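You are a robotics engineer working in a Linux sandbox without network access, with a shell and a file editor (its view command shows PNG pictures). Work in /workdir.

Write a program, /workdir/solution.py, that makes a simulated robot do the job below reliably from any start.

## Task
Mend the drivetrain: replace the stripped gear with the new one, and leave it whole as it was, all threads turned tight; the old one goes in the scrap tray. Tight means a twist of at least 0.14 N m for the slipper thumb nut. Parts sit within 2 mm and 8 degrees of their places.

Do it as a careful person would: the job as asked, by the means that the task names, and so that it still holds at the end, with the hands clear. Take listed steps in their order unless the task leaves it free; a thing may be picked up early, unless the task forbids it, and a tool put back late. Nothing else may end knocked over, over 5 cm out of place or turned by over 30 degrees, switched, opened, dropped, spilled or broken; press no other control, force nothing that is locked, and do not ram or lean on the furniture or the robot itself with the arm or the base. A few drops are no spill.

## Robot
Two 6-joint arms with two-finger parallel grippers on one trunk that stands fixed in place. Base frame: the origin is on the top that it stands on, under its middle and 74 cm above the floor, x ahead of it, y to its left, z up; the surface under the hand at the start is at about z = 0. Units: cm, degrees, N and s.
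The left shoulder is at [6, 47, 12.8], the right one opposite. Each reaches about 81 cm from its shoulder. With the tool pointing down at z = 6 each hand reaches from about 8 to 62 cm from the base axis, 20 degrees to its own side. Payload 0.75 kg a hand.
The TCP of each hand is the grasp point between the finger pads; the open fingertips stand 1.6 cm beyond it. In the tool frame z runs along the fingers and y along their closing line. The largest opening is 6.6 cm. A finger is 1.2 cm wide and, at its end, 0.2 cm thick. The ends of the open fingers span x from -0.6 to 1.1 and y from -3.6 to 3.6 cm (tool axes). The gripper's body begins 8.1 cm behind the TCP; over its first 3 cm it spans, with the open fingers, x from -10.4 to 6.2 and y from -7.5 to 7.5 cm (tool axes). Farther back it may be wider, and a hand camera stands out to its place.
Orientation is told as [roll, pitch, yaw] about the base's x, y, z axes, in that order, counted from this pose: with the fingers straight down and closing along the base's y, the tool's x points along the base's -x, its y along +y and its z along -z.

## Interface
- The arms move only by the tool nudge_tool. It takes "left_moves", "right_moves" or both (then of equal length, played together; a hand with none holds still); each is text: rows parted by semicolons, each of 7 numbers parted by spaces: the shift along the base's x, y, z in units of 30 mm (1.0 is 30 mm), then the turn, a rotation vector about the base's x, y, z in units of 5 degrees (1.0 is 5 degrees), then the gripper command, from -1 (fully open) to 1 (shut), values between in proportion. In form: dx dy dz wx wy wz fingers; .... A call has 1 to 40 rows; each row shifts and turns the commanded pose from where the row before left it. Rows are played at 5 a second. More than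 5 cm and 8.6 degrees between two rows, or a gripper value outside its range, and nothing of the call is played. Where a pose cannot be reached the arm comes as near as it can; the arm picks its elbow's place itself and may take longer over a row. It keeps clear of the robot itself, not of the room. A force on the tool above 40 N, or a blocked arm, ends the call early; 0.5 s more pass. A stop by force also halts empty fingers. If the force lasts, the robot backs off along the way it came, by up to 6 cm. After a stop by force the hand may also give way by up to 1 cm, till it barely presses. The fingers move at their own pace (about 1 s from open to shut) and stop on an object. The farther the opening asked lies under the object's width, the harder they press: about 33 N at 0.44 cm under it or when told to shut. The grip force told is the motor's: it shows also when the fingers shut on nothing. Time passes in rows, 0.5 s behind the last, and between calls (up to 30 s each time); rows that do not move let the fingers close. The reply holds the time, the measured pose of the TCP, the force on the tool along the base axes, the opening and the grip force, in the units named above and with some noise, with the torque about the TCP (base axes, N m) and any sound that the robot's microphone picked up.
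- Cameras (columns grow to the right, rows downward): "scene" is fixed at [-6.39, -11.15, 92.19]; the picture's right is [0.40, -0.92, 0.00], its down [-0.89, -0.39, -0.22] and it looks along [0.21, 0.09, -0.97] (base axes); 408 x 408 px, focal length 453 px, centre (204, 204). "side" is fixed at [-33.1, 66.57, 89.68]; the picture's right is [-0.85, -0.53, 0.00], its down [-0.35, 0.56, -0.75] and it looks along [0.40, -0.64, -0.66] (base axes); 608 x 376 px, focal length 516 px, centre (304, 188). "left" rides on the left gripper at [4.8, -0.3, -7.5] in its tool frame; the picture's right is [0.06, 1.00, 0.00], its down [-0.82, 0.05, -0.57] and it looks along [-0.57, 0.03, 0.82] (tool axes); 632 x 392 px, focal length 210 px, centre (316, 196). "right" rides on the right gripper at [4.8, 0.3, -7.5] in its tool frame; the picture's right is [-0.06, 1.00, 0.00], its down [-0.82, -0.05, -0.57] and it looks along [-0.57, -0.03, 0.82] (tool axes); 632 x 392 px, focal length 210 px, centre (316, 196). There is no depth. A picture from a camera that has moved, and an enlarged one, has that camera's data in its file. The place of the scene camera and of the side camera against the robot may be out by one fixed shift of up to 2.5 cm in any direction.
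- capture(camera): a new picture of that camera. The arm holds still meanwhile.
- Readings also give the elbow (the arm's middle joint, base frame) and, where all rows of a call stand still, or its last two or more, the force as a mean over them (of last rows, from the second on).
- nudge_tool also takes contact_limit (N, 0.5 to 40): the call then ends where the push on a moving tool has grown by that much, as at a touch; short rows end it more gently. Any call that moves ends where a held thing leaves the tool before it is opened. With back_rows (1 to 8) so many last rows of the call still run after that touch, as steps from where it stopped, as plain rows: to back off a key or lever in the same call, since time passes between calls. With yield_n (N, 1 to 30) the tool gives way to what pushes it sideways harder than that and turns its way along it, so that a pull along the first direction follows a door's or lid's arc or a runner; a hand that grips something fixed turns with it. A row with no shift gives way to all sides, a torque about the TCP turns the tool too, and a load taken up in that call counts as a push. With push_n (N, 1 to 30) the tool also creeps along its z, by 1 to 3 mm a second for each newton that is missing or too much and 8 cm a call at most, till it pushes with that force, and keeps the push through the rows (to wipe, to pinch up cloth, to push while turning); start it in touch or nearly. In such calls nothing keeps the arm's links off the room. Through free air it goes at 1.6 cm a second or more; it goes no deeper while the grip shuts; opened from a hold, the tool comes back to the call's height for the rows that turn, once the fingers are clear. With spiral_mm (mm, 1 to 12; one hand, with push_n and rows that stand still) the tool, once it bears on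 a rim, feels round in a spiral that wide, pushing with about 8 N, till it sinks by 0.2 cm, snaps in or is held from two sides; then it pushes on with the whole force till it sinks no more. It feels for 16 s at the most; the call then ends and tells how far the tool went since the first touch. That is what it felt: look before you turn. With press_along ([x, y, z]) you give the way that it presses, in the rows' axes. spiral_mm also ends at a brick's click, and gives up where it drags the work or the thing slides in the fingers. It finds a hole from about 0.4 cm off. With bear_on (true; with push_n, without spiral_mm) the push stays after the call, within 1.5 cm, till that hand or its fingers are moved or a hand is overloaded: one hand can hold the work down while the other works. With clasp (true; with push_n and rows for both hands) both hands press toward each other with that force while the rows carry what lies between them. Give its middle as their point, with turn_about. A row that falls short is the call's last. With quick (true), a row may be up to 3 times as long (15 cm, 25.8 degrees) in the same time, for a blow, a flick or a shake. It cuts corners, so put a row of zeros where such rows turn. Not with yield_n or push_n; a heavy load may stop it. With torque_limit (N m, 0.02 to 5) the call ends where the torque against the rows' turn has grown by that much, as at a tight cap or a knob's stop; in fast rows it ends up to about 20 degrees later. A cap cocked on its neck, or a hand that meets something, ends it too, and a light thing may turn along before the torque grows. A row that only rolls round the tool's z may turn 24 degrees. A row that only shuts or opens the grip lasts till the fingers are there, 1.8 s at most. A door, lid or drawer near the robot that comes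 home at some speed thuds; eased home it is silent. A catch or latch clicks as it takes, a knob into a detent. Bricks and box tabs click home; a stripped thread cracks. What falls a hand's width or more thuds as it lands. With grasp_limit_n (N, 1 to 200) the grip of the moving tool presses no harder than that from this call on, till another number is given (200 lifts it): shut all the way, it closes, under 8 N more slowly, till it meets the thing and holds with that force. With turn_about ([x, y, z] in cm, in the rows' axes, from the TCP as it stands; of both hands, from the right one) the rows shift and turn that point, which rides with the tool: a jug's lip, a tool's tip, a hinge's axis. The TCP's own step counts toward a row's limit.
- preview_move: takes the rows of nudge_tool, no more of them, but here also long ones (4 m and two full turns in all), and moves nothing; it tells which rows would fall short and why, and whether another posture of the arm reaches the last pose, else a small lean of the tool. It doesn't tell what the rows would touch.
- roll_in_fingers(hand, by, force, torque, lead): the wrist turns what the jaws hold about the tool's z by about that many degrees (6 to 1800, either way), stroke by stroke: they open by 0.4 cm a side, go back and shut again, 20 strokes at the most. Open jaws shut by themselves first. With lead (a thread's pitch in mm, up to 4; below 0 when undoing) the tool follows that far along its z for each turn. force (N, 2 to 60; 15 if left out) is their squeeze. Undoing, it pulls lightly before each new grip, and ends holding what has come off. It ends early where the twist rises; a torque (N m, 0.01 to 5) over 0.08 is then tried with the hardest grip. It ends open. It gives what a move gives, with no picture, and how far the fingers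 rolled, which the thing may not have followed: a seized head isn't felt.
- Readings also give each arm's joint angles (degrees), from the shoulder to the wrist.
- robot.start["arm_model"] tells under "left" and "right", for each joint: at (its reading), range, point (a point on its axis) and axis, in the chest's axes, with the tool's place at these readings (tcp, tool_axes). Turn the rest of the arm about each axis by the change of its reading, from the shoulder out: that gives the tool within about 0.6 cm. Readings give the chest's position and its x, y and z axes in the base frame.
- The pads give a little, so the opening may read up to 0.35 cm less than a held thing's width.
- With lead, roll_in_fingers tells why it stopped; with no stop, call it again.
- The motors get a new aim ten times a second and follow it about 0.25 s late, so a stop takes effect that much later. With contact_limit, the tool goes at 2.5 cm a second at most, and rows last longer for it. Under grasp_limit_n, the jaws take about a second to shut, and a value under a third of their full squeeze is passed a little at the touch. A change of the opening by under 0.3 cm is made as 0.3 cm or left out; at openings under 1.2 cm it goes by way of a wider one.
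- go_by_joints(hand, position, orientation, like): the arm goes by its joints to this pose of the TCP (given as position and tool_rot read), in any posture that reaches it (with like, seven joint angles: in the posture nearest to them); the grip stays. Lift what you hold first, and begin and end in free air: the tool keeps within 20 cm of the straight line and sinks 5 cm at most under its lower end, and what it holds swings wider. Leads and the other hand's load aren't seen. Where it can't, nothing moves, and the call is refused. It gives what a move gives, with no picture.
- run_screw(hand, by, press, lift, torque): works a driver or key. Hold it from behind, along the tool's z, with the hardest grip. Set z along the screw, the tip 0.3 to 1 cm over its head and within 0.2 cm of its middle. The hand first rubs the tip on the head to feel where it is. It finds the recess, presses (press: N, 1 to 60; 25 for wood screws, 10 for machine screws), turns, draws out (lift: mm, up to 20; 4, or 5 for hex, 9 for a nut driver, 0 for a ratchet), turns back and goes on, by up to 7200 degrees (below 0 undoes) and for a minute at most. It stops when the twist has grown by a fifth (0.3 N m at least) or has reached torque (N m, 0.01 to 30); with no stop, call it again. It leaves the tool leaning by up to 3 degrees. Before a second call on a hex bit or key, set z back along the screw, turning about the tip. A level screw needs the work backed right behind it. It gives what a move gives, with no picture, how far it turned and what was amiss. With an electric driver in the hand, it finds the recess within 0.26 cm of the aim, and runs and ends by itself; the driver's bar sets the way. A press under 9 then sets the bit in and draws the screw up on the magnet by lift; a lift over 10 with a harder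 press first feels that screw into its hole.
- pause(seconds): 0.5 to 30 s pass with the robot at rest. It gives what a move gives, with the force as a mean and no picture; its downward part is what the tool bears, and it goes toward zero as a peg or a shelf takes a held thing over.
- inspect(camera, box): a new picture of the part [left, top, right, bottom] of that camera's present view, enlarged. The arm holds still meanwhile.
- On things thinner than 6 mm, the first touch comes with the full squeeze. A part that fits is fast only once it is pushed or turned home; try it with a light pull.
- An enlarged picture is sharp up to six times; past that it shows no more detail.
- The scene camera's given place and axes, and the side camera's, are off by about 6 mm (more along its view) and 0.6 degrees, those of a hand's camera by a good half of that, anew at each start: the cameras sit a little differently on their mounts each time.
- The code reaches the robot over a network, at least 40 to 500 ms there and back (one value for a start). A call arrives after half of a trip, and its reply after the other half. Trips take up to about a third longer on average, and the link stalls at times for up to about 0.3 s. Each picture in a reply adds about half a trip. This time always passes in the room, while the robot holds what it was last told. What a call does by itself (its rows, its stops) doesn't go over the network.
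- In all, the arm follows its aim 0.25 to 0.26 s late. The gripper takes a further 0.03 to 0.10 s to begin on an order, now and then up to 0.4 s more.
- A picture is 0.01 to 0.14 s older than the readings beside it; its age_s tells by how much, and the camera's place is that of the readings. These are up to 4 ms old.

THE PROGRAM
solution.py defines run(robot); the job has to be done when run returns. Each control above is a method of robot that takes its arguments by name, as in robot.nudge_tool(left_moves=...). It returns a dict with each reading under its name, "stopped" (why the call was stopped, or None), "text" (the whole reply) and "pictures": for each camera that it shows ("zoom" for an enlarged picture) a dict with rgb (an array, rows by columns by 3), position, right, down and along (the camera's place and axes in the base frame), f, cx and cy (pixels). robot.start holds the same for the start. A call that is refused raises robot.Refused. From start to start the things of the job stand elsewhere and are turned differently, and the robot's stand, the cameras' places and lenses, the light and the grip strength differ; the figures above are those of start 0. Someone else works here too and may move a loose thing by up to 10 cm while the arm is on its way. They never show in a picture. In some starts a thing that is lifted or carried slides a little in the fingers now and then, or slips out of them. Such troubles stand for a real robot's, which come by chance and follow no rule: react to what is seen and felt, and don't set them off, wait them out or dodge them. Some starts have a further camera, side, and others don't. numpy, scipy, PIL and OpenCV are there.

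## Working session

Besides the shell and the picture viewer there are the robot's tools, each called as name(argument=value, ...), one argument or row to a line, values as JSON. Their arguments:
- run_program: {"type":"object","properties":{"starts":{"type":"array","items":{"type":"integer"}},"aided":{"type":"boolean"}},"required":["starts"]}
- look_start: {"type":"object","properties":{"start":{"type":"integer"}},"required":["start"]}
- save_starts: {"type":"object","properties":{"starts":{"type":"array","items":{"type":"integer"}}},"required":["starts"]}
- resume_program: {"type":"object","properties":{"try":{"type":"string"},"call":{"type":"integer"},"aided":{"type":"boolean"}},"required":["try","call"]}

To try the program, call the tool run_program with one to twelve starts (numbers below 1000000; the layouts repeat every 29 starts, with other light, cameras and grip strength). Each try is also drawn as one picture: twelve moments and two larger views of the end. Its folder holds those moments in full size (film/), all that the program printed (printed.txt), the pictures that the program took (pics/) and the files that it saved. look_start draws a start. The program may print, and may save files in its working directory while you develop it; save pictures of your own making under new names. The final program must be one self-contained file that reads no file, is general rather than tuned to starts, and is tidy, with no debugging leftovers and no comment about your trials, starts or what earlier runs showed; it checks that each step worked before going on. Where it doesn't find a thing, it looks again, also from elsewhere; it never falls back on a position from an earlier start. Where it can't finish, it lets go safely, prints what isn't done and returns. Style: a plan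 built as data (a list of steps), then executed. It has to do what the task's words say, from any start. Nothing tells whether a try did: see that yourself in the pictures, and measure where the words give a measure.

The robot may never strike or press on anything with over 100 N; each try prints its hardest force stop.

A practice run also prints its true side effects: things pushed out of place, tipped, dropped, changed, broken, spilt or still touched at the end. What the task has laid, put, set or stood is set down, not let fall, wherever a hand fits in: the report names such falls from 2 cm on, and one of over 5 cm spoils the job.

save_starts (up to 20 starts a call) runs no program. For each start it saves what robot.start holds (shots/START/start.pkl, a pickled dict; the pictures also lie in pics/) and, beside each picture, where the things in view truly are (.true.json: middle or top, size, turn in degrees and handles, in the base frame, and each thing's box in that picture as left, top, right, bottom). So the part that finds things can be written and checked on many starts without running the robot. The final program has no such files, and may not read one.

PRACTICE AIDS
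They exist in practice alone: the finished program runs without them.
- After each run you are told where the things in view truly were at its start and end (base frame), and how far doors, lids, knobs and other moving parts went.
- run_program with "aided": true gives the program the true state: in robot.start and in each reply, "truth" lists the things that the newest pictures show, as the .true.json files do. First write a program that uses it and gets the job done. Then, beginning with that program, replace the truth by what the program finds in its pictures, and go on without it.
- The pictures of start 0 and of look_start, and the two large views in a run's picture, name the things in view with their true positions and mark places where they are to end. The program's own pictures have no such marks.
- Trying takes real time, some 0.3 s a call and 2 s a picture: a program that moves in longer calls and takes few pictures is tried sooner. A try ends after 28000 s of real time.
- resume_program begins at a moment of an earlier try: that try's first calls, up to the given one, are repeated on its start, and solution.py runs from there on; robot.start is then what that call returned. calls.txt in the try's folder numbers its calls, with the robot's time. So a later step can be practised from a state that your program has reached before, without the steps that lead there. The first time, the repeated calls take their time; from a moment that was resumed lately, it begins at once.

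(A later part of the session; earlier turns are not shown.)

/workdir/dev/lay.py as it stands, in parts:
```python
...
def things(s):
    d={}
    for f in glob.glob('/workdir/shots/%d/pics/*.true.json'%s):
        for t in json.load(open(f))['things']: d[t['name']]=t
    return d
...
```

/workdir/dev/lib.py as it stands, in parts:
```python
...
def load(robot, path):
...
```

```bash
cd /workdir && cat src/40_hand.py src/50_handling.py
```

```text
# -------------------------------------------------------------------------------------------- hands

JOINTS = [0, 1, 3, 4, 5, 6]  # the moving ones among the seven that are told
DEAD_BAND = np.array([0.15, 0.7, 0.4, 0.12, 0.08, 0.1])  # how far friction lets each trail its command
LEAST_STEP = np.array([0.2, 0.1, 0.3, 0.03, 0.03, 0.4])  # smaller errors are left to other joints
SWING_LIMIT = np.radians(76.0)  # farther toward the trunk, an arm would meet its own foot
WRIST = 20.0  # how far the wrist lies behind the TCP
OPEN, SHUT = -1.0, 1.0
ROW_UNITS = np.array([3.0, 3.0, 3.0, 5.0, 5.0, 5.0])

Load = namedtuple("Load", "thing seat")  # what a hand holds, and its pose in tool axes


class Hand:
    """One arm with its gripper and camera.  Its poses are the readings, with their tilt put right."""

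    def __init__(self, robot, side):
        self.robot, self.side, self.sign = robot, side, 1 if side == "left" else -1
        self.model = robot.start["arm_model"][side]
        self.outward = np.array([np.sin(SWING_LIMIT), self.sign * np.cos(SWING_LIMIT), 0.0])
        self.grip, self.load = OPEN, None
        self.axis = np.array([0.0, 0.0, 1.0])  # the commanded pose's roll axis, pointing up
        self.trail = np.zeros(6)  # how far each joint stands behind its command
        self.slant = np.eye(3)  # the readings' tilt error, in axes that swing with the first joint
        self.read(robot.start)
        self.pictures = [robot.start["pictures"][side]]
        self.mount = inv(self.told) @ told_camera(self.pictures[0])

    def read(self, reply):
        self.reply = reply
        turned = Rotation.from_euler("xyz", reply[self.side + "_tool_rot"], degrees=True).as_matrix()
        self.told = pose(turned @ DOWN, reply[self.side + "_position"])
        self.joints = np.array(reply[self.side + "_joint angles"], float)[JOINTS]
        self.gap = float(reply[self.side + "_finger_gap"])
        self.swing = turn([0, 0, -self.sign * self.joints[0]])
        return reply

    @property
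    def tilt(self):
        return self.swing @ self.slant @ self.swing.T

    @property
    def pose(self):
        return pose(self.tilt @ self.told[:3, :3], self.told[:3, 3])

    @property
    def place(self):
        return apply(self.pose, PINCH)

    @property
    def yaw(self):
        return yaw_of(self.pose)

    @property
    def lean(self):
        return float(np.degrees(np.arcsin(self.pose[2, 0])))

    def room(self, goal):
        """How far the wrist stays from the limit of the arm's swing, in a pose."""
        wrist = goal[:3, 3] - WRIST * self.tilt.T @ goal[:3, 2]
        return float((wrist - self.model["point"][0]) @ self.outward)

    def jacobian(self, joints):
        """The tool's shift and turn (cm and degrees) for one degree of each joint."""
        frame, axes = pose(place=self.reply["chest position"]), []
        for index, angle in zip(JOINTS, joints):
            axis, point = np.array(self.model["axis"][index]), np.array(self.model["point"][index])
            axes.append((frame[:3, :3] @ axis, apply(frame, point)))
            rotation = turn(axis * (angle - self.model["at"][index]))
            frame = frame @ pose(rotation, point - rotation @ point)
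        tcp = apply(frame, self.model["tcp"])
        return np.array([np.r_[np.radians(np.cross(axis, tcp - point)), axis] for axis, point in axes]).T

    def send(self, rows, **options):
        """Plays rows of a shift and a turn; gives the reason if they were cut short."""
        text = "; ".join(" ".join(f"{value:.5f}" for value in (*(row / ROW_UNITS), self.grip)) for row in rows)
        reply = self.read(self.robot.nudge_tool(**{self.side + "_moves": text}, **options))
        return reply["stopped"] or ("out of reach" if "out of reach" in reply["text"] else None)

    def play(self, motion, pace=2.0, **options):
        """Plays a shift and turn in equal rows of at most pace cm."""
        count = int(np.clip(np.ceil(max(norm(motion[:3]) / pace, norm(motion[3:]) / 7.5)), 1, 40))
        before = self.told
        stopped = self.send([motion / count] * count, **options)
        if stopped:
            weighted = motion * [1, 1, 1, 0.1, 0.1, 0.1]
            motion = motion * np.clip(difference(self.told, before) @ weighted / max(motion @ weighted, 1e-9), 0, 1)
        self.axis = turn(motion[3:]) @ self.axis
        return stopped

    def roll(self, angle, step=20.0, **options):
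        """Turns the last joint alone, counter-clockwise as seen from above."""
        count = int(np.clip(np.ceil(abs(angle) / step), 1, 40))
        return self.send([np.r_[0, 0, 0, self.axis * angle / count]] * count, **options)

    def take_up(self, motion):
        """The extra command, as a shift and turn, that takes up the dead bands before a motion."""
        jacobian = self.jacobian(self.joints)
        wanted = np.linalg.lstsq(jacobian, motion / norm(motion), rcond=1e-3)[0]
        trail = np.where(abs(wanted) > 0.03, np.sign(wanted) * DEAD_BAND, self.trail)
        extra, self.trail = jacobian @ (trail - self.trail), trail
        return extra

    def twist(self, angle, step=8.0, **options):
        """Turns the hand about the upright through its pinch point, counter-clockwise as seen from above."""
        count = int(np.clip(np.ceil(abs(angle) / step), 1, 39))
        turning = self.tilt.T @ UP * angle / count

        def heading():
            return np.r_[np.cross(self.told[:3, :3] @ PINCH, np.radians(turning)), turning]

        rows = [self.take_up(heading())] + [np.r_[0, 0, 0, turning]] * count
        stopped = self.send(rows, turn_about=list(self.told[:3, :3] @ PINCH), **options)
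        self.take_up(heading())
        return stopped

    def advance(self, motion, pace=2.0):
        """Moves by a shift and turn, taking up the dead band of each joint that has to reverse."""
        before = joints = self.joints
        for _ in range(8 if norm(motion[:3]) > 2 else 0):
            joints = joints + np.linalg.lstsq(self.jacobian(joints), motion / 8, rcond=1e-3)[0]
        jacobian = self.jacobian(joints)
        wanted = np.linalg.lstsq(jacobian, motion, rcond=1e-3)[0]
        extra = np.where(abs(wanted) > 0.02, np.sign(wanted) * DEAD_BAND - self.trail, 0)
        stopped = self.play(motion + jacobian @ extra, pace)
        went = self.joints - before
        self.trail = np.clip(self.trail + wanted + extra - went, -DEAD_BAND, DEAD_BAND)
        self.trail = np.where((abs(went) > 0.25) & (went * wanted > 0), np.sign(wanted) * DEAD_BAND, self.trail)
        if stopped:
            self.trail[:] = 0
        return stopped

    def error_to(self, goal):
        return difference(pose(self.tilt.T @ goal[:3, :3], goal[:3, 3]), self.told)

    def trim(self, error):
        """The part of a small error that is worth moving for, with the wrist making the finest steps."""
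        jacobian = self.jacobian(self.joints)
        weights = np.array([1, 1, 0.4, 0.03, 0.03, 0.03])
        moving = np.ones(6, bool)
        for group in ([0, 2], [1, 5], [3, 4]):
            step = np.linalg.lstsq(jacobian * moving * weights[:, None], error * weights, rcond=1e-4)[0]
            moving[group] = abs(step[group]) > LEAST_STEP[group]
        return jacobian @ (step * moving)

    def go(self, goal, within=1.0, pace=2.5, tries=6):
        """Goes straight to a pose through free air, and corrects until it is that close."""
        stops = 0
        if abs(yaw_of(goal) - self.yaw) > 120:
            self.roll(yaw_of(goal) - self.yaw)
        for attempt in range(tries + 1):
            error = self.error_to(goal)
            if norm(error[:2]) < within and abs(error[2]) < max(within, 0.15) and norm(error[3:]) < 1 + 3 * within:
                return True
            if attempt < tries:
                large = norm(error[:3]) > 0.8 or norm(error[3:]) > 2
                stopped = self.advance(error if large else self.trim(error), pace)
                stops += bool(stopped)
                if stops > 1:
                    raise Trouble(f"the {self.side} hand is held up: {stopped}")
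        return False

    def set_gap(self, gap, **options):
        self.grip = float(np.clip(1 - 2 * gap / WIDEST, OPEN, SHUT))
        self.send([np.zeros(6)] * 2, **options)

    def blockers(self):
        finger = np.vstack([FINGER_EDGES.reshape(-1, 3), FINGER_ROOT]) - [0, (WIDEST - self.gap) / 2, 0]
        held = [cloud_of(self.load.thing.shape[0], self.pose @ self.load.seat, 1.1)] if self.load else []
        return [apply(self.pose, finger * [1, side, 1]) for side in (1, -1)] + held

    def look(self, at=None):
        """A new view: the whole picture, or one enlarged so that it just shows the given points."""
        camera, blockers = self.pose @ self.mount, self.blockers()
        if at is not None:
            whole = View(self.pictures[0], camera)
            pixels, size = whole.project(at), np.array(whole.rgb.shape[1::-1])
            low, high = np.clip(pixels.min(0) - 10, 0, size), np.clip(pixels.max(0) + 10, 0, size)
            extent = size * np.clip(((high - low) / size).max(), 0.25, 1.0)
            low = np.clip((low + high - extent) / 2, 0, size - extent)
            if extent[0] < 0.9 * size[0]:
                reply = self.robot.inspect(camera=self.side, box=[int(v) for v in (*low, *(low + extent))])
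                return View(reply["pictures"]["zoom"], camera, blockers)
        return View(self.robot.capture(camera=self.side)["pictures"][self.side], camera, blockers)

    def seat_camera(self):
        """Finds the camera's place on the hand from the open fingers, dark in all pictures so far."""
        self.pictures.append(self.robot.capture(camera=self.side)["pictures"][self.side])
        brightest = np.max([picture["rgb"] for picture in self.pictures], 0)
        fit = fit_fingertips(View(dict(self.pictures[0], rgb=brightest), self.mount))
        if fit.share > 0.8:
            self.mount = inv(fit.pose) @ self.mount
        return fit.share > 0.8

    def level_by(self, frame):
        """Puts the tilt right by a thing seen that truly stands upright; gives its corrected pose."""
        rotation = levelling(frame)
        self.slant = self.swing.T @ rotation @ self.swing @ self.slant
        tcp = self.told[:3, 3]
        return pose(rotation, tcp - rotation @ tcp) @ frame


# ----------------------------------------------------------------------------------------- handling

TRAVEL = 13.5  # the height at which a held part clears everything on the bench
LOOKOUTS = [(21, 4, 21), (19, 22, 20), (27, 12, 21), (27, 30, 20), (14, 14, 22), (21, -8, 22)]  # y to the hand's side
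REST = (24, 32, 21)
LEANS = range(20, 38, 2)  # a leaning hand reaches nearer to the trunk and looks straighter down
ROOM = 1.5  # to be kept from the limit of an arm's swing
SQUEEZE = 20  # N


def width_of(part):
    return 2 * NUT_RADIUS if part is NUT else GEAR_WIDTH


def least_lean(hand, *grips):
    """The least lean at which a hand has room at each of the given (place, yaw)."""
    return next((lean for lean in LEANS if all(hand.room(reaching(*grip, lean)) > ROOM for grip in grips)), LEANS[-1])


class Bench:
    """The two hands, where each thing was last seen, and the ways of finding and handling them."""

    def __init__(self, robot):
        self.left, self.right = Hand(robot, "left"), Hand(robot, "right")
        self.at = {}

    def travel(self, hand, place, yaw=0.0, lean=0.0):
        """Rises clear of everything, then goes across."""
        if hand.place[2] < TRAVEL - 1 and norm(hand.place[:2] - place[:2]) > 1.5:
            hand.advance(np.r_[(TRAVEL - hand.place[2]) * UP, 0, 0, 0])
        hand.go(reaching(place, yaw, lean), 1.0)

    def retire(self, hand):
        self.travel(hand, np.array(REST) * [1, hand.sign, 1])

    def see(self, hand, thing):
        """Looks for a thing from where the hand stands: closely at its last place, then all around."""
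        fit, guess = None, self.at.get(thing.name)
        if guess is not None:
            view = hand.look(np.vstack([cloud_of(prism, guess, 1.2) for prism in thing.shape[:2]]))
            fit = refine(view, thing, guess, 0.6)
        fit = fit or detect(hand.look(), thing, hand.place, 24)
        if fit:
            self.at[thing.name] = hand.level_by(fit.pose) if thing is MOTOR or thing is TRAY else fit.pose
        return fit is not None

    def find(self, hand, thing):
        """Looks for a thing from one lookout after another."""
        for place in np.array(LOOKOUTS) * [1, hand.sign, 1]:
            self.travel(hand, place, 0, least_lean(hand, (place, 0)))
            if self.see(hand, thing):
                return self.at[thing.name]
        raise Trouble(f"the {thing.name} is not to be seen")

    def approach(self, hand, thing, yaw, lean, stages):
        """Comes down over a thing by (height, tolerance) stages, and anew whenever it has moved."""
        if thing.name not in self.at:
            self.find(hand, thing)
        for _ in range(5):
            self.travel(hand, [*self.at[thing.name][:2, 3], TRAVEL], yaw, lean)
            for height, within in [(None, 2.0)] + stages:
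                before = self.at[thing.name][:3, 3]
                if height:
                    hand.go(reaching(before + height * UP, yaw, lean), within)
                if not self.see(hand, thing):
                    self.find(hand, thing)
                    break
                if norm(self.at[thing.name][:2, 3] - before[:2]) > max(within, 0.7):
                    break
            else:
                return self.at[thing.name]
        raise Trouble(f"the {thing.name} does not stay in place")

    def grasp(self, hand, part, frame):
        hand.set_gap(0, grasp_limit_n=SQUEEZE)
        if abs(hand.gap - width_of(part) + 0.15) > 0.4:
            raise Trouble(f"the fingers missed the {part.name}")
        hand.load = Load(part, inv(hand.pose) @ frame)

    def check_load(self, hand):
        """Measures how the held part sits in the fingers."""
        part, seat = hand.load
        if hand.gap < width_of(part) - 0.8:
            raise Trouble(f"the {part.name} has slipped from the fingers")
        view = hand.look(cloud_of(part.shape[0], hand.pose @ seat, 1.3))
        view.blockers = []
        fit = refine(view, part, hand.pose @ seat, 0.4)
        if not fit:
            raise Trouble(f"the {part.name} is not where it should be in the fingers")
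        hand.load = Load(part, inv(hand.pose) @ fit.pose)

    def pick(self, hand, part, yaw, lean, height):
        """Takes a loose part from above, pinching it that far above its underside."""
        hand.set_gap(min(WIDEST, width_of(part) + 2.4))
        frame = self.approach(hand, part, yaw, lean, [(height + 4, 0.4), (height + 1.5, 0.12), (height, 0.08)])
        self.grasp(hand, part, frame)
        hand.advance(np.array([0, 0, 1.5, 0, 0, 0]), 0.4)
        self.check_load(hand)

    def sink(self, hand, force=3, rows=6, **options):
        """Lowers the hand until it bears on something."""
        hand.send([np.zeros(6)] * rows, push_n=force, press_along=[0, 0, -1], **options)

    def release(self, hand):
        """Opens, and rises clear."""
        part, seat = hand.load
        self.at[part.name], hand.load = hand.pose @ seat, None
        hand.set_gap(min(WIDEST, width_of(part) + 2.4))
        hand.advance(np.array([0, 0, 3.0, 0, 0, 0]), 0.75)

    def set_down(self, hand, place):
        """Stands the held part on a surface."""
        self.check_load(hand)
        hand.go(shifted(hand.pose, place + 0.8 * UP - (hand.pose @ hand.load.seat)[:3, 3]), 0.5)
        self.sink(hand)
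        self.release(hand)
```

```bash
cd /workdir && cat src/60_job.py dev/dbg.py dev/e.py dev/build.sh dev/lay.py dev/mont.py; ls src dev runs
```

```text
# ------------------------------------------------------------------------------------------ the job

STROKE = (-85.0, 105.0)  # the right hand's yaws at the two ends of a stroke on the nut
NUT_GAP = 3.9
NUT_PINCH, GEAR_PINCH = 0.9, 0.55  # how far above their undersides the parts are pinched


def outward_yaw(hand):
    return float(np.degrees(np.arctan2(hand.outward[1], hand.outward[0])))


def gear_yaw(hand, motor):
    """The yaw with the best reach at which both fingers stay clear of the pinion."""
    best = outward_yaw(hand)
    across = best + wrapped(yaw_of(motor) - best, 180)
    return float(np.clip(best, across - 38, across + 38))


class Repair(Bench):
    """The steps of the job.  Each checks its own outcome and raises Trouble if it fell short."""

    def __init__(self, robot):
        super().__init__(robot)
        self.undone = 0.0  # turns

    @property
    def motor(self):
        return self.at[MOTOR.name]

    def seat_cameras(self):
        for hand in (self.left, self.right):
            self.travel(hand, (18, 22 * hand.sign, 23), -45 * hand.sign)
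            hand.pictures.append(hand.robot.capture(camera=hand.side)["pictures"][hand.side])
            self.retire(hand)
            if not hand.seat_camera():
                raise Trouble(f"the {hand.side} camera does not show its fingertips")

    def grip_fitted_gear(self, hand, part, *later):
        """Grips the gear on the hub, leaning enough for that and for the later (place, yaw)."""
        yaw, height = gear_yaw(hand, self.motor), GEAR_SEAT + GEAR_PINCH
        lean = least_lean(hand, (self.motor[:3, 3], yaw), *later)
        hand.set_gap(WIDEST)
        self.approach(hand, MOTOR, yaw, lean, [(height + 2.5, 0.2), (height, 0.15)])
        self.grasp(hand, part, self.motor @ pose(place=GEAR_SEAT * UP))

    def over_nut(self, yaw, rise):
        self.right.go(reaching(apply(self.motor, (NUT_SEAT + rise + NUT_PINCH) * UP), yaw), 0.2)

    def comes_away(self, hand):
        """Pulls lightly on the held nut, and eases off again if it holds."""
        start = hand.place[2]
        hand.advance(np.array([0, 0, 0.5, 0, 0, 0]), 0.4)
        if hand.place[2] - start > 0.2:
            return True
        hand.advance(np.array([0, 0, -0.5, 0, 0, 0]), 0.4)
        return False

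    def unscrew_nut(self):
        hand = self.right
        hand.set_gap(NUT_GAP)
        self.approach(hand, MOTOR, STROKE[0], 0, [(11.2, 0.15)])
        while self.undone < 2 * THREAD_TURNS:
            rise = PITCH * min(self.undone, THREAD_TURNS)
            self.over_nut(STROKE[0], rise)
            self.grasp(hand, NUT, self.motor @ pose(place=(0, 0, NUT_SEAT + rise)))
            start = hand.yaw
            hand.roll(STROKE[1] - start)
            self.undone += (hand.yaw - start) / 360
            if self.undone > THREAD_TURNS - 0.5 and self.comes_away(hand):
                hand.advance(np.array([0, 0, 1.0, 0, 0, 0]), 0.4)
                return self.check_load(hand)
            hand.load = None
            hand.set_gap(NUT_GAP)
            hand.roll(STROKE[0] - hand.yaw)
            self.see(hand, MOTOR)
        raise Trouble("the nut does not come off")

    def set_nut_aside(self):
        hand, shaft = self.right, self.motor[:2, 3]

        def allowed(places):
            return (norm(places[..., :2] - shaft, axis=-1) > 15) & (places[..., 0] < 31) & (abs(places[..., 1] + 22) < 13)

        self.travel(hand, (25, -25, 16))
        spot, room = bare_spot(hand.look(), hand.place[:2], allowed)
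        if room < 2.5:
            raise Trouble("there is no room for the nut")
        self.travel(hand, [*spot[:2], 7])
        self.set_down(hand, spot)

    def scrap_old_gear(self):
        hand = self.right
        self.travel(hand, (18, -22, 19), 0, LEANS[0])
        self.see(hand, TRAY)
        self.grip_fitted_gear(hand, OLD_GEAR, (self.at[TRAY.name][:3, 3], outward_yaw(hand)))
        hand.advance(np.array([0, 0, 2.4, 0, 0, 0]), 0.25)
        self.check_load(hand)
        tray = self.approach(hand, TRAY, outward_yaw(hand), hand.lean, [(8, 0.6)])
        self.set_down(hand, apply(tray, TRAY_FLOOR * UP))
        self.retire(hand)

    def align(self, hand, height, within):
        """Brings the held part's underside onto the shaft's axis at that height, its bore square to the hub."""
        part, seat = hand.load
        yaw = yaw_of(hand.pose @ seat)
        yaw += 0 if part is NUT else wrapped(yaw_of(self.motor) - yaw, 60)
        return hand.go(upright(apply(self.motor, height * UP), yaw) @ inv(seat), within, 0.5, 12)

    def take_new_gear(self):
        hand = self.left
        self.find(hand, MOTOR)
        gear = self.find(hand, NEW_GEAR)
        fitting, best = gear_yaw(hand, self.motor), outward_yaw(hand)
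        picking = best + wrapped(fitting - yaw_of(self.motor) + yaw_of(gear) - best, 60)
        lean = least_lean(hand, (gear[:3, 3], picking), (self.motor[:3, 3], fitting))
        self.pick(hand, NEW_GEAR, picking, lean, GEAR_PINCH)


import pickle, sys, time, traceback
np.set_printoptions(suppress=True, linewidth=200, precision=3)
_N = [0]; CALLS = [0]; VERBOSE = [1]; LAST = {}
def truth(reply, name):
    return next((t for t in reply.get('truth', []) if t['name'] == name), None)
def keep(view, tag, **extra):
    _N[0] += 1
    d = dict(rgb=view.rgb.astype(np.uint8), f=view.f, cx=view.centre[0], cy=view.centre[1], camera=view.camera, blockers=view.blockers, **extra)
    pickle.dump(d, open('v%03d_%s.pkl' % (_N[0], tag), 'wb'))
    cv2.imwrite('v%03d_%s.jpg' % (_N[0], tag), d['rgb'][..., ::-1])
    return view
def unkeep(path):
    d = pickle.load(open(path, 'rb')); v = View(d, d['camera'], d['blockers']); v.extra = d; return v
def overlay(view, shape, frame, k=1.5, im=None):
    im = cv2.resize(view.rgb.astype(np.uint8), None, fx=k, fy=k, interpolation=cv2.INTER_CUBIC) if im is None else im
    m = match_outline(view, shape, frame, 3.0)
    if m:
        pts, edges, nor, met = m; uv = view.project(apply(frame, pts)); e = ((uv - edges) * nor).sum(1)
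        for u, o, r in zip(uv, met, e):
            cv2.circle(im, tuple(np.clip(u * k, -9999, 9999).astype(int).tolist()), 1, (0, 255, 0) if o and abs(r) < 1.2 else (255, 255, 0) if o else (255, 0, 255), -1)
    return im
def show(f): return '%s lean %s yaw %.1f' % (f[:3, 3].round(2), (-turn_vector(levelling(f))[:2]).round(1), yaw_of(f))
NAMES = ['motor unit', 'slipper thumb nut', 'stripped gear', 'new gear']
def truths(names=NAMES):
    return ' '.join('%s%s y%.0f t%s' % (n[:3], t['centre'], t['yaw'], t['tilt']) for n in names for t in [truth(LAST, n)] if t)
class Spy:
    def __init__(self, robot): self._r, self.start, self.Refused = robot, robot.start, robot.Refused
    def __getattr__(self, name):
        def call(**k):
            r = getattr(self._r, name)(**k); CALLS[0] += 1; LAST.update(r)
            if r.get('stopped') or r.get('sound') or 'out of reach' in r.get('text', '') or 'sound' in r.get('text', ''):
                print('  !! c%d' % CALLS[0], r.get('stopped'), r.get('sound'), [l[:200] for l in r['text'].split('\n') if 'reach' in l or 'sound' in l])
            return r
        return call
def stamp(): return 'c%d t%.0f' % (CALLS[0], LAST.get('time_s', 0))
def brief(h, tag=''):
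    r = h.reply
    print(stamp(), tag, h.side[0], h.place, 'yaw %.1f lean %.1f J1 %.1f' % (h.yaw, h.lean, h.joints[0]), 'F', np.round(r[h.side + '_ft_force']), 'Mz', r[h.side + '_moment'][2], 'gap', h.gap, truths())
def wrap(cls, name, after):
    old = getattr(cls, name)
    def new(self, *a, **k):
        c0 = CALLS[0]; out = old(self, *a, **k); after(self, a, k, out, CALLS[0] - c0); return out
    setattr(cls, name, new)
def instrument():
    global refine, detect
    wrap(Hand, 'look', lambda h, a, k, v, n: keep(v, h.side[0] + ('z' if a else 'w'), tool=h.pose, truth=LAST.get('truth'), gap=h.gap))
    wrap(Hand, 'go', lambda h, a, k, ok, n: (n and VERBOSE[0]) and print('   go', h.side[0], a[0][:3, 3].round(1), 'in', a[1] if len(a) > 1 else 1, 'n', n, '' if ok else 'FAILED', h.error_to(a[0]).round(2)))
    wrap(Hand, 'set_gap', lambda h, a, k, o, n: VERBOSE[0] > 1 and brief(h, 'gap'))
    wrap(Hand, 'roll', lambda h, a, k, o, n: VERBOSE[0] and brief(h, 'roll %.0f' % a[0]))
    wrap(Bench, 'see', lambda b, a, k, o, n: print('  see v%03d' % _N[0], a[0].side[0], a[1].name, ('WIDE ' if n > 1 else '') + (show(b.at[a[1].name]) + ' share %.2f %d' % LAST['fit'][1:] if o else 'NONE'), 'tilt', turn_vector(a[0].tilt)[:2].round(1)))
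    wrap(Bench, 'check_load', lambda b, a, k, o, n: print('  load v%03d' % _N[0], a[0].load.thing.name, held(a[0]), 'share %.2f %d' % LAST['fit'][1:], 'gap', a[0].gap, truths()))
    wrap(Bench, 'grasp', lambda b, a, k, o, n: print('  grasp', a[1].name, held(a[0]), 'gap', a[0].gap))
    wrap(Bench, 'sink', lambda b, a, k, o, n: brief(a[0], 'sink'))
    wrap(Bench, 'release', lambda b, a, k, o, n: brief(a[0], 'released'))
    old_refine, old_detect = refine, detect
    def refine(*a, **k):
        f = old_refine(*a, **k)
        if f: LAST['fit'] = f
        return f
    def detect(*a, **k):
        f = old_detect(*a, **k)
        if f: LAST['fit'] = f
        return f
def save(job, tag):
    d = {k: v for k, v in job.__dict__.items() if k not in ('left', 'right')}
    for h in (job.left, job.right):
        d[h.side] = {k: v for k, v in h.__dict__.items() if k not in ('robot', 'load')}
        d[h.side]['load'] = h.load and (h.load.thing.name, h.load.seat)
    pickle.dump(dict(job=d, calls=CALLS[0], n=_N[0]), open(tag + '.state', 'wb')); print('=====', tag, stamp(), truths())
def load(robot, path):
    d = pickle.load(open(path, 'rb')); CALLS[0] = d['calls']; job = Repair.__new__(Repair); spy = Spy(robot)
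    for k, v in d['job'].items():
        if k in ('left', 'right'):
            h = Hand.__new__(Hand); h.__dict__.update(v); h.robot = spy; h.outward = np.array([np.sin(SWING_LIMIT), h.sign * np.cos(SWING_LIMIT), 0.0])
            if h.load: h.load = Load({t.name: t for t in (NUT, NEW_GEAR, OLD_GEAR)}[h.load[0]], h.load[1])
            v = h
        setattr(job, k, v)
    return job
def held(h): return show(pose(turn([0, 0, -h.yaw])) @ shifted(h.pose @ h.load.seat, -h.place))
def stroke_for(hand, place):
    best = outward_yaw(hand)
    yaws = [y for y in np.arange(best - 75, best + 76, 5) if hand.room(reaching(place, y, 30)) > 1.0]
    return min(yaws), max(yaws)
def run(robot):
    instrument(); NAMES[:] = NAMES[:2]
    job = Repair(Spy(robot)); hand = job.right
    job.seat_cameras()
    job.find(hand, MOTOR)
    lo, hi = stroke_for(hand, job.motor[:3, 3]); print('stroke', lo, hi)
    hand.set_gap(NUT_GAP)
    job.approach(hand, MOTOR, lo, 30, [(11.2, 0.15)])
    for sgn in (1, -1):
        p0 = hand.place
        for k in range(4):
            hand.twist(sgn * (hi - lo) / 4); brief(hand, 'air %s' % (hand.place - p0).round(2))
        job.see(hand, MOTOR)
    for k in range(30):
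        rise = PITCH * min(job.undone, THREAD_TURNS)
        hand.go(reaching(apply(job.motor, (NUT_SEAT + rise + 1.1) * UP), lo, 30), 0.2)
        job.grasp(hand, NUT, job.motor @ pose(place=(0, 0, NUT_SEAT + rise)))
        p0, y0 = hand.place, hand.yaw
        n = 4 if k in (0, 2) else 1
        for j in range(n):
            hand.twist((hi - lo) / n); brief(hand, 'turn %s' % (hand.place - p0).round(2))
        job.undone += (hand.yaw - y0) / 360
        if job.undone > THREAD_TURNS - 0.5 and job.comes_away(hand):
            hand.advance(np.array([0, 0, 1.0, 0, 0, 0]), 0.4); job.check_load(hand); break
        hand.load = None; hand.set_gap(NUT_GAP)
        hand.twist(lo - hand.yaw); brief(hand, 'back %s' % (hand.place - p0).round(2))
        job.see(hand, MOTOR)
    print(job.undone); save(job, 'off'); print('.' * 1500)
#!/bin/bash
# build.sh [experiment.py]: library + debug helpers + experiment -> solution.py ; also dev/lib.py
cd /workdir
cat src/[1-8]*.py dev/dbg.py > dev/lib.py
if [ -n "$1" ]; then cat dev/lib.py "$1" > solution.py; fi
import json,glob,numpy as np,cv2
ims=[]
def things(s):
    d={}
    for f in glob.glob('/workdir/shots/%d/pics/*.true.json'%s):
        for t in json.load(open(f))['things']: d[t['name']]=t
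    return d
if __name__=='__main__':
  for s in range(29):
    im=np.full((220,330,3),255,np.uint8); k=3.6
    P=lambda x,y:(int(165-y*k),int(200-x*k))
    for n,t in things(s).items():
        if 'size' not in t or 'centre' not in t: continue
        a=np.radians(t['yaw']);R=np.array([[np.cos(a),-np.sin(a)],[np.sin(a),np.cos(a)]])
        c=np.array([[1,1],[-1,1],[-1,-1],[1,-1]])*np.array(t['size'][:2])/2@R.T+t['centre'][:2]
        col={'motor unit':(0,0,0),'scrap tray':(0,0,255),'spares board':(200,150,0),'leaflet':(0,160,0)}.get(n,(150,150,150))
        cv2.polylines(im,[np.array([P(*p) for p in c])],True,col,1)
    cv2.circle(im,P(0,0),int(5*k),(0,0,0),1); cv2.circle(im,P(6,-47),int(9*k),(0,0,0),1); cv2.circle(im,P(6,47),int(9*k),(0,0,0),1)
    cv2.putText(im,str(s),(3,15),0,0.5,(0,0,0)); im[-1]=0; im[:,-1]=0
    ims.append(im)
  ims.append(ims[0]*0)
  cv2.imwrite('/workdir/dev/m.png',np.vstack([np.hstack(ims[i:i+5]) for i in range(0,30,5)]))
import sys
from PIL import Image, ImageDraw
def mont(out,files,cols=2,scale=1.0,label=True):
    ims=[Image.open(f).convert('RGB') for f in files]
    if scale!=1: ims=[i.resize((int(i.width*scale),int(i.height*scale)),Image.LANCZOS) for i in ims]
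    w=max(i.width for i in ims);h=max(i.height for i in ims)
    rows=(len(ims)+cols-1)//cols
    M=Image.new('RGB',(w*cols,h*rows))
    for k,i in enumerate(ims):
        if label: ImageDraw.Draw(i).text((2,2),'/'.join(files[k].split('/')[-3:]),fill=(255,255,0))
        M.paste(i,(k%cols*w,k//cols*h))
    M.save(out)
if __name__=='__main__':
    mont(sys.argv[1],sys.argv[4:],int(sys.argv[2]),float(sys.argv[3]))
dev:
ba1.py
ba2.py
base0.py
build.sh
c1.py
c2.py
c3.py
c4.py
common.py
dbg.py
e.py
e1.py
f1.py
f2.py
j1.py
lay.py
lib.py
m.png
mont.py
plot.py
scenes0.png
scenes1.png
tab.py
trk0.py
vis0.py

runs:
003_start0
004_start0
005_start0
006_start0
007_start1
008_start0
009_start0
010_start0
011_start0
012_start0
013_start0
014_start0
015_start0
016_start0
017_start0
017_start2
017_start3
018_start0
018_start15
018_start25
018_start5
019_start15
020_start15
021_start15
022_start11
022_start15
023_start0
024_start0
024_start15

src:
10_geometry.py
20_shapes.py
30_vision.py
35_things.py
40_hand.py
50_handling.py
60_job.py
```

```bash
cd /workdir && cut -c1-230 runs/024_start0/printed.txt | head -50; python3 - <<'E'
import pickle,numpy as np
np.set_printoptions(suppress=True,precision=3,linewidth=200)
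d=pickle.load(open('shots/0/start.pkl','rb'))
for s in ('left','right'):
    m=d['arm_model'][s]
    for k,v in m.items(): print(s,k,np.array(v).tolist())
E
```

```text
   go l [18.  22.  24.1] in 1.0 n 1  [-0.08 -0.02 -0.52  0.64 -0.35 -0.1 ]
   go l [24.  32.  22.1] in 1.0 n 1  [ 0.18 -0.19 -0.06 -0.4   0.1   0.1 ]
   go r [ 18.  -22.   24.1] in 1.0 n 1  [ 0.03  0.09 -0.22 -0.57 -0.14  0.2 ]
   go r [ 24.  -32.   22.1] in 1.0 n 1  [ 0.13  0.12 -0.23  0.3   0.1  -0.5 ]
   go r [21.4 -4.  22. ] in 1.0 n 2  [-0.09 -0.14 -0.05  0.09 -0.1  -0.03]
  see v001 r motor unit [18.59 -0.4   0.33] lean [-0.  0.] yaw -68.8 share 1.00 218 tilt [-3.  -1.9]
stroke -89.0 61.0
   go r [18.6 -1.  14.5] in 1.0 n 1  [ 0.22  0.39  0.28  2.53  1.4  -0.02]
  see v002 r motor unit [18.92 -0.35  0.52] lean [ 0. -0.] yaw -69.9 share 0.97 168 tilt [-2.6 -1.2]
   go r [18.9 -0.9 12.7] in 0.15 n 1  [-0.03  0.06  0.06  0.32  0.05  0.2 ]
  see v003 r motor unit [19.05 -0.37  0.54] lean [0. 0.] yaw -70.2 share 0.97 159 tilt [-2.6 -1. ]
c17 t23 air [ 0.01 -0.01 -0.11] r [18.963 -0.425 11.55 ] yaw -52.2 lean 30.3 J1 62.0 F [ -7. -10.  -2.] Mz -0.06 gap 3.89 mot[19.8, -2.2, 4.5] y-69 t0 sli[19.3, -0.7, 9.2] y-69 t0
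c18 t25 air [ 0.32  0.11 -0.04] r [19.272 -0.302 11.621] yaw -15.0 lean 31.3 J1 60.9 F [ -8. -13.  -2.] Mz -0.14 gap 3.89 mot[19.8, -2.2, 4.5] y-69 t0 sli[19.3, -0.7, 9.2] y-69 t0
c19 t27 air [ 0.13  0.25 -0.  ] r [19.082 -0.166 11.664] yaw 22.4 lean 31.7 J1 65.1 F [-10. -20.  -3.] Mz -0.08 gap 3.89 mot[19.8, -2.2, 4.5] y-69 t0 sli[19.3, -0.7, 9.2] y-69 t0
  !! c20 None None ['right hand out of reach, approached as far as the arm can: row 4 (row 4: joint 5 at its end (1 is at the shoulder); short by 0.2 cm and 4.0 degrees)']
c20 t28 air [ 0.25  0.77 -0.64] r [19.197  0.352 11.024] yaw 41.0 lean 30.6 J1 68.1 F [-12. -25. -12.] Mz -0.98 gap 3.89 mot[19.8, -2.2, 4.5] y-69 t0 sli[19.3, -0.7, 9.2] y-69 t0
  see v004 r motor unit [18.71 -0.41  0.13] lean [ 0. -0.] yaw -68.7 share 1.00 162 tilt [-2.9 -2.5]
c22 t30 air [ 0.07 -0.69  0.51] r [19.291 -0.342 11.521] yaw 4.3 lean 30.2 J1 62.8 F [10. 21.  1.] Mz 0.12 gap 3.89 mot[19.8, -2.2, 4.5] y-69 t0 sli[19.3, -0.7, 9.2] y-69 t0
c23 t32 air [-0.01 -0.68  0.67] r [19.216 -0.337 11.688] yaw -33.1 lean 28.8 J1 60.8 F [ 8. 14. -0.] Mz 0.16 gap 3.89 mot[19.8, -2.2, 4.5] y-69 t0 sli[19.3, -0.7, 9.2] y-69 t0
c24 t34 air [ 0.11 -0.67  0.89] r [19.329 -0.321 11.903] yaw -71.2 lean 28.3 J1 63.7 F [ 7. 12.  0.] Mz 0.07 gap 3.89 mot[19.8, -2.2, 4.5] y-69 t0 sli[19.3, -0.7, 9.2] y-69 t0
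c25 t36 air [ 0.32 -0.79  0.86] r [19.54  -0.44  11.874] yaw -106.9 lean 28.5 J1 71.8 F [ 4. 14. -0.] Mz 0.02 gap 3.89 mot[19.8, -2.2, 4.5] y-69 t0 sli[19.3, -0.7, 9.2] y-69 t0
  see v005 r motor unit [18.91 -0.41  0.47] lean [-0.  0.] yaw -70.0 share 0.97 140 tilt [-2.5 -1.2]
   go r [18.9 -1.  11. ] in 0.2 n 1  [ 0.12 -0.    0.12  0.19 -0.26  0.04]
  grasp nut [-0.09 -0.2  -0.93] lean [-0.  0.] yaw 19.4 gap 2.01
c29 t41 turn [0.06 0.22 0.06] r [19.168 -0.281  9.97 ] yaw -52.0 lean 30.3 J1 61.9 F [-5. -4. -3.] Mz -0.19 gap 1.98 mot[19.8, -2.2, 4.5] y-69 t0 sli[19.3, -0.7, 9.2] y-31 t0
c30 t43 turn [-0.14  0.3  -0.01] r [18.965 -0.201  9.899] yaw -14.7 lean 31.2 J1 61.3 F [ -7. -10.  -4.] Mz -0.19 gap 1.98 mot[19.8, -2.2, 4.5] y-69 t0 sli[19.3, -0.7, 9.2] y6 t0
c31 t45 turn [-0.35  0.24 -0.25] r [18.759 -0.256  9.661] yaw 23.5 lean 32.4 J1 65.5 F [ -8. -15.  -1.] Mz -0.14 gap 1.98 mot[19.8, -2.2, 4.5] y-69 t0 sli[19.3, -0.7, 9.2] y44 t0
  !! c32 stopped in row 6 (right hand): the force on the tool passed its limit at 40 N (the readings are from after the stop); the commanded pose is now the measured one None ['right hand out of reach, approached as far as the arm
c32 t47 turn [ 0.16  0.84 -0.5 ] r [19.264  0.339  9.408] yaw 48.9 lean 30.0 J1 69.2 F [11. 27.  4.] Mz 0.0 gap 1.98 mot[19.9, -2.2, 4.5] y-69 t0 sli[19.3, -0.7, 9.2] y72 t0
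c34 t53 back [0.07 0.52 0.34] r [19.175  0.018 10.249] yaw -88.8 lean 26.9 J1 69.6 F [ 4. 13.  0.] Mz 0.11 gap 3.86 mot[19.9, -2.2, 4.5] y-69 t0 sli[19.3, -0.7, 9.2] y72 t0
  see v006 r motor unit [19.02 -0.25  0.52] lean [ 0. -0.] yaw -70.1 share 0.97 156 tilt [-2.6 -1. ]
   go r [19.  -0.8 11.1] in 0.2 n 1  [-0.1   0.06 -0.02  0.15 -0.22  0.24]
  grasp nut [-0.13 -0.11 -1.07] lean [0. 0.] yaw 19.3 gap 1.98
  !! c38 stopped in row 20 (right hand): the force on the tool passed its limit at 40 N (the readings are from after the stop); the commanded pose is now the measured one None ['right hand out of reach, approached as far as the ar
c38 t60 turn [ 0.1   0.8  -0.57] r [19.225  0.42   9.554] yaw 47.1 lean 30.7 J1 68.8 F [ 8. 20.  2.] Mz -0.13 gap 1.95 mot[19.8, -2.0, 4.5] y-70 t0 sli[19.3, -0.5, 9.3] y-156 t0
c40 t66 back [0.17 0.49 0.41] r [19.294  0.109 10.535] yaw -89.1 lean 27.6 J1 69.9 F [ 5. 13. -1.] Mz 0.02 gap 3.86 mot[19.8, -2.0, 4.5] y-70 t0 sli[19.3, -0.5, 9.3] y-156 t0
  see v007 r motor unit [18.99 -0.14  0.5 ] lean [ 0. -0.] yaw -70.5 share 0.97 156 tilt [-2.6 -1.1]
   go r [19.  -0.7 11.1] in 0.2 n 1  [-0.05  0.02 -0.04  0.4   0.34  0.47]
  grasp nut [-0.06 -0.1  -1.12] lean [-0.  0.] yaw 19.2 gap 1.98
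c44 t71 turn [0.05 0.18 0.07] r [19.148 -0.024 10.25 ] yaw -51.9 lean 30.2 J1 62.2 F [-6. -9. -0.] Mz -0.1 gap 1.98 mot[19.8, -2.0, 4.5] y-70 t0 sli[19.3, -0.5, 9.3] y-118 t0
c45 t73 turn [-0.16  0.24 -0.02] r [18.936  0.04  10.159] yaw -14.6 lean 31.2 J1 61.5 F [ -7. -13.   0.] Mz -0.16 gap 1.98 mot[19.8, -2.0, 4.5] y-70 t0 sli[19.3, -0.5, 9.3] y-81 t0
c46 t75 turn [-0.37  0.11 -0.25] r [18.727 -0.086  9.93 ] yaw 23.4 lean 32.3 J1 65.5 F [-12. -26.   0.] Mz -0.13 gap 1.98 mot[19.8, -2.0, 4.5] y-70 t0 sli[19.3, -0.5, 9.3] y-44 t0
  !! c47 stopped in row 6 (right hand): the force on the tool passed its limit at 40 N (the readings are from after the stop); the commanded pose is now the measured one None ['right hand out of reach, approached as far as the arm
c47 t77 turn [ 0.08  0.67 -0.51] r [19.175  0.467  9.666] yaw 45.1 lean 30.9 J1 68.6 F [10. 26.  4.] Mz 0.06 gap 1.98 mot[19.8, -1.9, 4.5] y-70 t0 sli[19.3, -0.4, 9.3] y-23 t0
c49 t82 back [0.03 0.37 0.44] r [19.132  0.173 10.617] yaw -89.1 lean 27.8 J1 69.9 F [ 6. 14. -1.] Mz 0.04 gap 3.86 mot[19.8, -1.9, 4.5] y-70 t0 sli[19.3, -0.4, 9.3] y-23 t0
  see v008 r motor unit [18.99 -0.04  0.5 ] lean [-0.  0.] yaw -70.9 share 0.97 157 tilt [-2.6 -1.1]
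   go r [19.  -0.6 11.1] in 0.2 n 1  [-0.06  0.04  0.    0.23  0.24 -0.09]
  grasp nut [-0.13 -0.13 -1.05] lean [0. 0.] yaw 18.5 gap 1.98
  !! c53 stopped in row 20 (right hand): the force on the tool passed its limit at 40 N (the readings are from after the stop); the commanded pose is now the measured one None ['right hand out of reach, approached as far as the ar
c53 t90 turn [ 0.27  0.95 -0.67] r [19.387  0.781  9.469] yaw 45.3 lean 30.1 J1 68.5 F [-3. -5. -7.] Mz -0.03 gap 1.98 mot[19.8, -1.8, 4.5] y-70 t0 sli[19.2, -0.3, 9.3] y114 t0
left at [51.85, 15.59, 0.0, 68.66, 0.04, 96.61, 51.54]
left range [[-175.0, 175.0], [-104.0, 70.0], [0.0, 0.0], [2.0, 178.0], [-175.0, 175.0], [-105.0, 126.0], [-175.0, 175.0]]
left point [[6.0, 47.0, -4.8], [6.0, 47.0, 0.0], [6.0, 47.0, 0.0], [14.53, 36.15, 27.3], [26.82, 20.5, 29.3], [32.96, 12.68, 30.3], [32.86, 12.8, 19.83]]
left axis [[0.0, 0.0, -1.0], [0.7864, 0.6178, 0.0], [0.0, 0.0, 0.0], [0.7864, 0.6178, 0.0], [-0.6147, 0.7824, -0.1002], [0.7864, 0.6177, -0.0007], [0.0099, -0.0114, 0.9999]]
left slides [False, False, False, False, False, False, False]
left tcp [32.77, 12.9, 10.33]
left tool_axes [[-0.9999, 0.0047, 0.0092], [0.0048, 0.9999, 0.0113], [-0.0091, 0.0114, -0.9999]]
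right at [40.62, 6.79, 0.0, 80.83, 0.14, 93.27, 40.34]
right range [[-175.0, 175.0], [-104.0, 70.0], [0.0, 0.0], [2.0, 178.0], [-175.0, 175.0], [-105.0, 126.0], [-175.0, 175.0]]
right point [[6.0, -47.0, -4.8], [6.0, -47.0, 0.0], [6.0, -47.0, 0.0], [13.18, -40.84, 29.09], [28.35, -27.83, 29.92], [35.93, -21.32, 30.33], [35.79, -21.41, 19.86]]
right axis [[0.0, 0.0, 1.0], [-0.6511, 0.759, 0.0], [0.0, 0.0, 0.0], [-0.6511, 0.759, 0.0], [0.7583, 0.6505, 0.0414], [-0.6512, 0.7589, 0.0025], [-0.0134, -0.0082, -0.9999]]
right slides [False, False, False, False, False, False, False]
right tcp [35.67, -21.49, 10.36]
right tool_axes [[-0.9999, -0.0043, 0.0127], [-0.0044, 1.0, -0.0082], [-0.0126, -0.0082, -0.9999]]
```

```bash
cd /workdir && python3 - <<'E'
import sys; sys.path.insert(0,'dev')
from lay import things
import numpy as np
for s in range(29):
    t=things(s)
    f=lambda n:('%5.1f %5.1f'%tuple(t[n]['centre'][:2])) if n in t and 'centre' in t[n] else '   -     - '
    print(s,'nut',f('slipper thumb nut'),'myaw %.0f'%t['motor unit']['yaw'],'| new',f('new gear'),'| tray',f('scrap tray'),'| leaflet',f('leaflet'), [n for n in t if n not in ('slipper thumb nut','motor unit','new gear','scrap tray','leaflet','stripped gear','spares board')])
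E
```

```text
0 nut  19.3  -0.7 myaw -69 | new  18.2  19.0 | tray  16.3 -24.1 | leaflet  43.0   0.1 ['scrap', 'orange phase lead', 'orange bullet plug', 'second lead board', 'blue phase lead', 'blue bullet plug', 'first lead board']
1 nut  19.0  -0.4 myaw -109 | new  16.5  20.3 | tray  12.5 -26.3 | leaflet  39.6  -1.0 ['scrap', 'blue phase lead', 'orange phase lead', 'blue bullet plug', 'second lead board', 'first lead board']
2 nut  20.2   3.2 myaw -101 | new  17.9  20.8 | tray  14.2 -23.7 | leaflet  43.1   1.0 ['scrap', 'blue phase lead', 'blue bullet plug', 'first lead board', 'orange phase lead', 'orange bullet plug', 'second lead board', 'yellow phase lead']
3 nut  16.9  -0.9 myaw -79 | new  16.2  20.3 | tray  13.2 -26.2 | leaflet  39.9  -0.4 ['scrap', 'blue phase lead', 'orange phase lead', 'second lead board', 'orange bullet plug', 'blue bullet plug', 'first lead board']
4 nut  16.1  -5.1 myaw -103 | new  18.0  17.6 | tray  12.4 -25.8 | leaflet  43.1  -0.6 ['scrap', 'orange phase lead', 'second lead board', 'orange bullet plug', 'blue phase lead', 'blue bullet plug']
5 nut  15.1  -4.9 myaw -83 | new  10.5  14.8 | tray  12.7 -26.9 | leaflet  36.0  -3.9 ['scrap', 'orange bullet plug', 'orange phase lead', 'second lead board', 'blue phase lead']
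6 nut  18.0  -3.7 myaw -66 | new  16.2  14.0 | tray  17.5 -24.9 | leaflet  40.2  -9.1 ['scrap', 'blue phase lead', 'blue bullet plug', 'first lead board', 'orange phase lead', 'yellow phase lead', 'yellow bullet plug', 'second lead board']
7 nut  16.7  -6.0 myaw -91 | new  10.1  15.6 | tray  10.5 -28.1 | leaflet  38.7  -5.5 ['scrap', 'yellow bullet plug', 'yellow phase lead', 'first lead board', 'blue bullet plug', 'blue phase lead', 'orange phase lead', 'orange bullet plug']
8 nut  15.3   1.7 myaw -59 | new  16.6  19.4 | tray  17.6 -25.2 | leaflet  42.5  -0.2 ['scrap', 'blue phase lead', 'blue bullet plug', 'first lead board', 'orange phase lead', 'orange bullet plug', 'second lead board', 'yellow phase lead']
9 nut  20.4  -6.7 myaw -119 | new  18.0  16.2 | tray  12.7 -27.0 | leaflet  42.1  -4.7 ['scrap', 'orange bullet plug', 'orange phase lead', 'second lead board', 'blue phase lead', 'blue bullet plug']
10 nut  15.9  -4.3 myaw -114 | new  18.1  22.2 | tray  14.2 -25.8 | leaflet  41.8   1.6 ['scrap', 'orange phase lead', 'second lead board', 'orange bullet plug', 'blue phase lead', 'blue bullet plug']
11 nut  15.7  -2.3 myaw -105 | new  12.2  19.0 | tray   8.9 -21.9 | leaflet  39.6   0.9 ['scrap', 'orange phase lead', 'orange bullet plug', 'second lead board', 'blue bullet plug', 'blue phase lead', 'first lead board']
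12 nut  20.3  -5.4 myaw -69 | new  16.8  18.3 | tray  13.6 -26.8 | leaflet  40.8  -4.6 ['scrap', 'orange phase lead', 'blue phase lead', 'second lead board', 'orange bullet plug', 'blue bullet plug', 'first lead board', 'yellow phase lead']
13 nut  20.2  -0.1 myaw -83 | new  15.3  23.0 | tray  17.0 -23.7 | leaflet  43.6  -1.3 ['scrap', 'orange phase lead', 'blue phase lead', 'orange bullet plug', 'second lead board', 'blue bullet plug', 'first lead board']
14 nut  21.2  -0.3 myaw -77 | new  17.6  18.8 | tray  16.8 -25.1 | leaflet  43.7  -4.0 ['scrap', 'orange phase lead', 'second lead board', 'blue phase lead', 'blue bullet plug', 'first lead board']
15 nut  11.6  -2.8 myaw -87 | new  11.0  16.1 | tray  10.8 -25.8 | leaflet  36.4  -8.6 ['scrap', 'orange phase lead', 'orange bullet plug', 'second lead board', 'blue phase lead']
16 nut  22.7   0.0 myaw -87 | new  18.1  22.4 | tray  13.0 -23.5 | leaflet  42.6   0.6 ['scrap', 'blue phase lead', 'blue bullet plug', 'first lead board', 'orange phase lead', 'orange bullet plug', 'second lead board', 'yellow phase lead']
17 nut  18.0   2.4 myaw -89 | new  17.3  23.0 | tray  15.8 -19.8 | leaflet  39.7  -2.0 ['scrap', 'blue phase lead', 'first lead board', 'blue bullet plug', 'yellow phase lead', 'yellow bullet plug']
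18 nut  19.0   0.2 myaw -117 | new  17.7  23.0 | tray  17.0 -24.6 | leaflet  41.7  -0.9 ['scrap', 'orange phase lead', 'second lead board', 'blue phase lead', 'orange bullet plug', 'first lead board']
19 nut  20.0   2.6 myaw -77 | new  17.3  22.4 | tray  14.9 -20.0 | leaflet  44.3  -2.8 ['scrap', 'blue phase lead', 'blue bullet plug', 'first lead board', 'yellow phase lead', 'yellow bullet plug', 'orange phase lead', 'orange bullet plug']
20 nut  17.2  -0.3 myaw -102 | new  18.0  19.6 | tray  16.0 -23.9 | leaflet  40.1  -1.3 ['scrap', 'orange phase lead', 'second lead board', 'blue phase lead', 'blue bullet plug', 'first lead board']
21 nut  13.7   0.1 myaw -69 | new  13.2  22.5 | tray   9.8 -25.2 | leaflet  37.4  -4.8 ['scrap', 'blue bullet plug', 'blue phase lead', 'orange bullet plug', 'orange phase lead', 'second lead board', 'first lead board']
22 nut  19.3  -1.4 myaw -134 | new  16.9  19.1 | tray  16.2 -26.4 | leaflet  39.9  -2.8 ['scrap', 'orange phase lead', 'second lead board', 'orange bullet plug', 'blue phase lead', 'blue bullet plug', 'first lead board']
23 nut  20.7   0.1 myaw -126 | new  14.9  21.3 | tray  16.2 -25.0 | leaflet  43.7  -0.3 ['scrap', 'blue phase lead', 'orange phase lead', 'second lead board', 'orange bullet plug', 'first lead board', 'blue bullet plug', 'yellow phase lead']
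24 nut  20.2   1.8 myaw -127 | new  16.0  19.3 | tray  12.3 -25.7 | leaflet  44.3   0.8 ['scrap', 'blue phase lead', 'blue bullet plug', 'orange phase lead', 'orange bullet plug', 'second lead board', 'first lead board']
25 nut  19.8  -5.5 myaw -154 | new  17.1  16.8 | tray  14.8 -24.2 | leaflet  42.7  -2.9 ['scrap', 'orange phase lead', 'second lead board', 'orange bullet plug']
26 nut  20.0  -5.3 myaw -62 | new  17.5  11.7 | tray  16.8 -30.6 | leaflet  42.6  -5.3 ['scrap', 'blue phase lead', 'orange phase lead', 'second lead board', 'first lead board', 'orange bullet plug']
27 nut  17.6  -4.5 myaw -76 | new  15.4  22.0 | tray  16.2 -23.4 | leaflet  43.9  -2.3 ['scrap', 'blue phase lead', 'blue bullet plug', 'orange phase lead', 'second lead board', 'orange bullet plug', 'first lead board']
28 nut  18.6  -4.5 myaw -59 | new  17.1  14.5 | tray  15.6 -27.0 | leaflet  42.0  -8.2 ['scrap', 'blue phase lead', 'orange phase lead', 'second lead board', 'orange bullet plug', 'first lead board', 'yellow phase lead']
```

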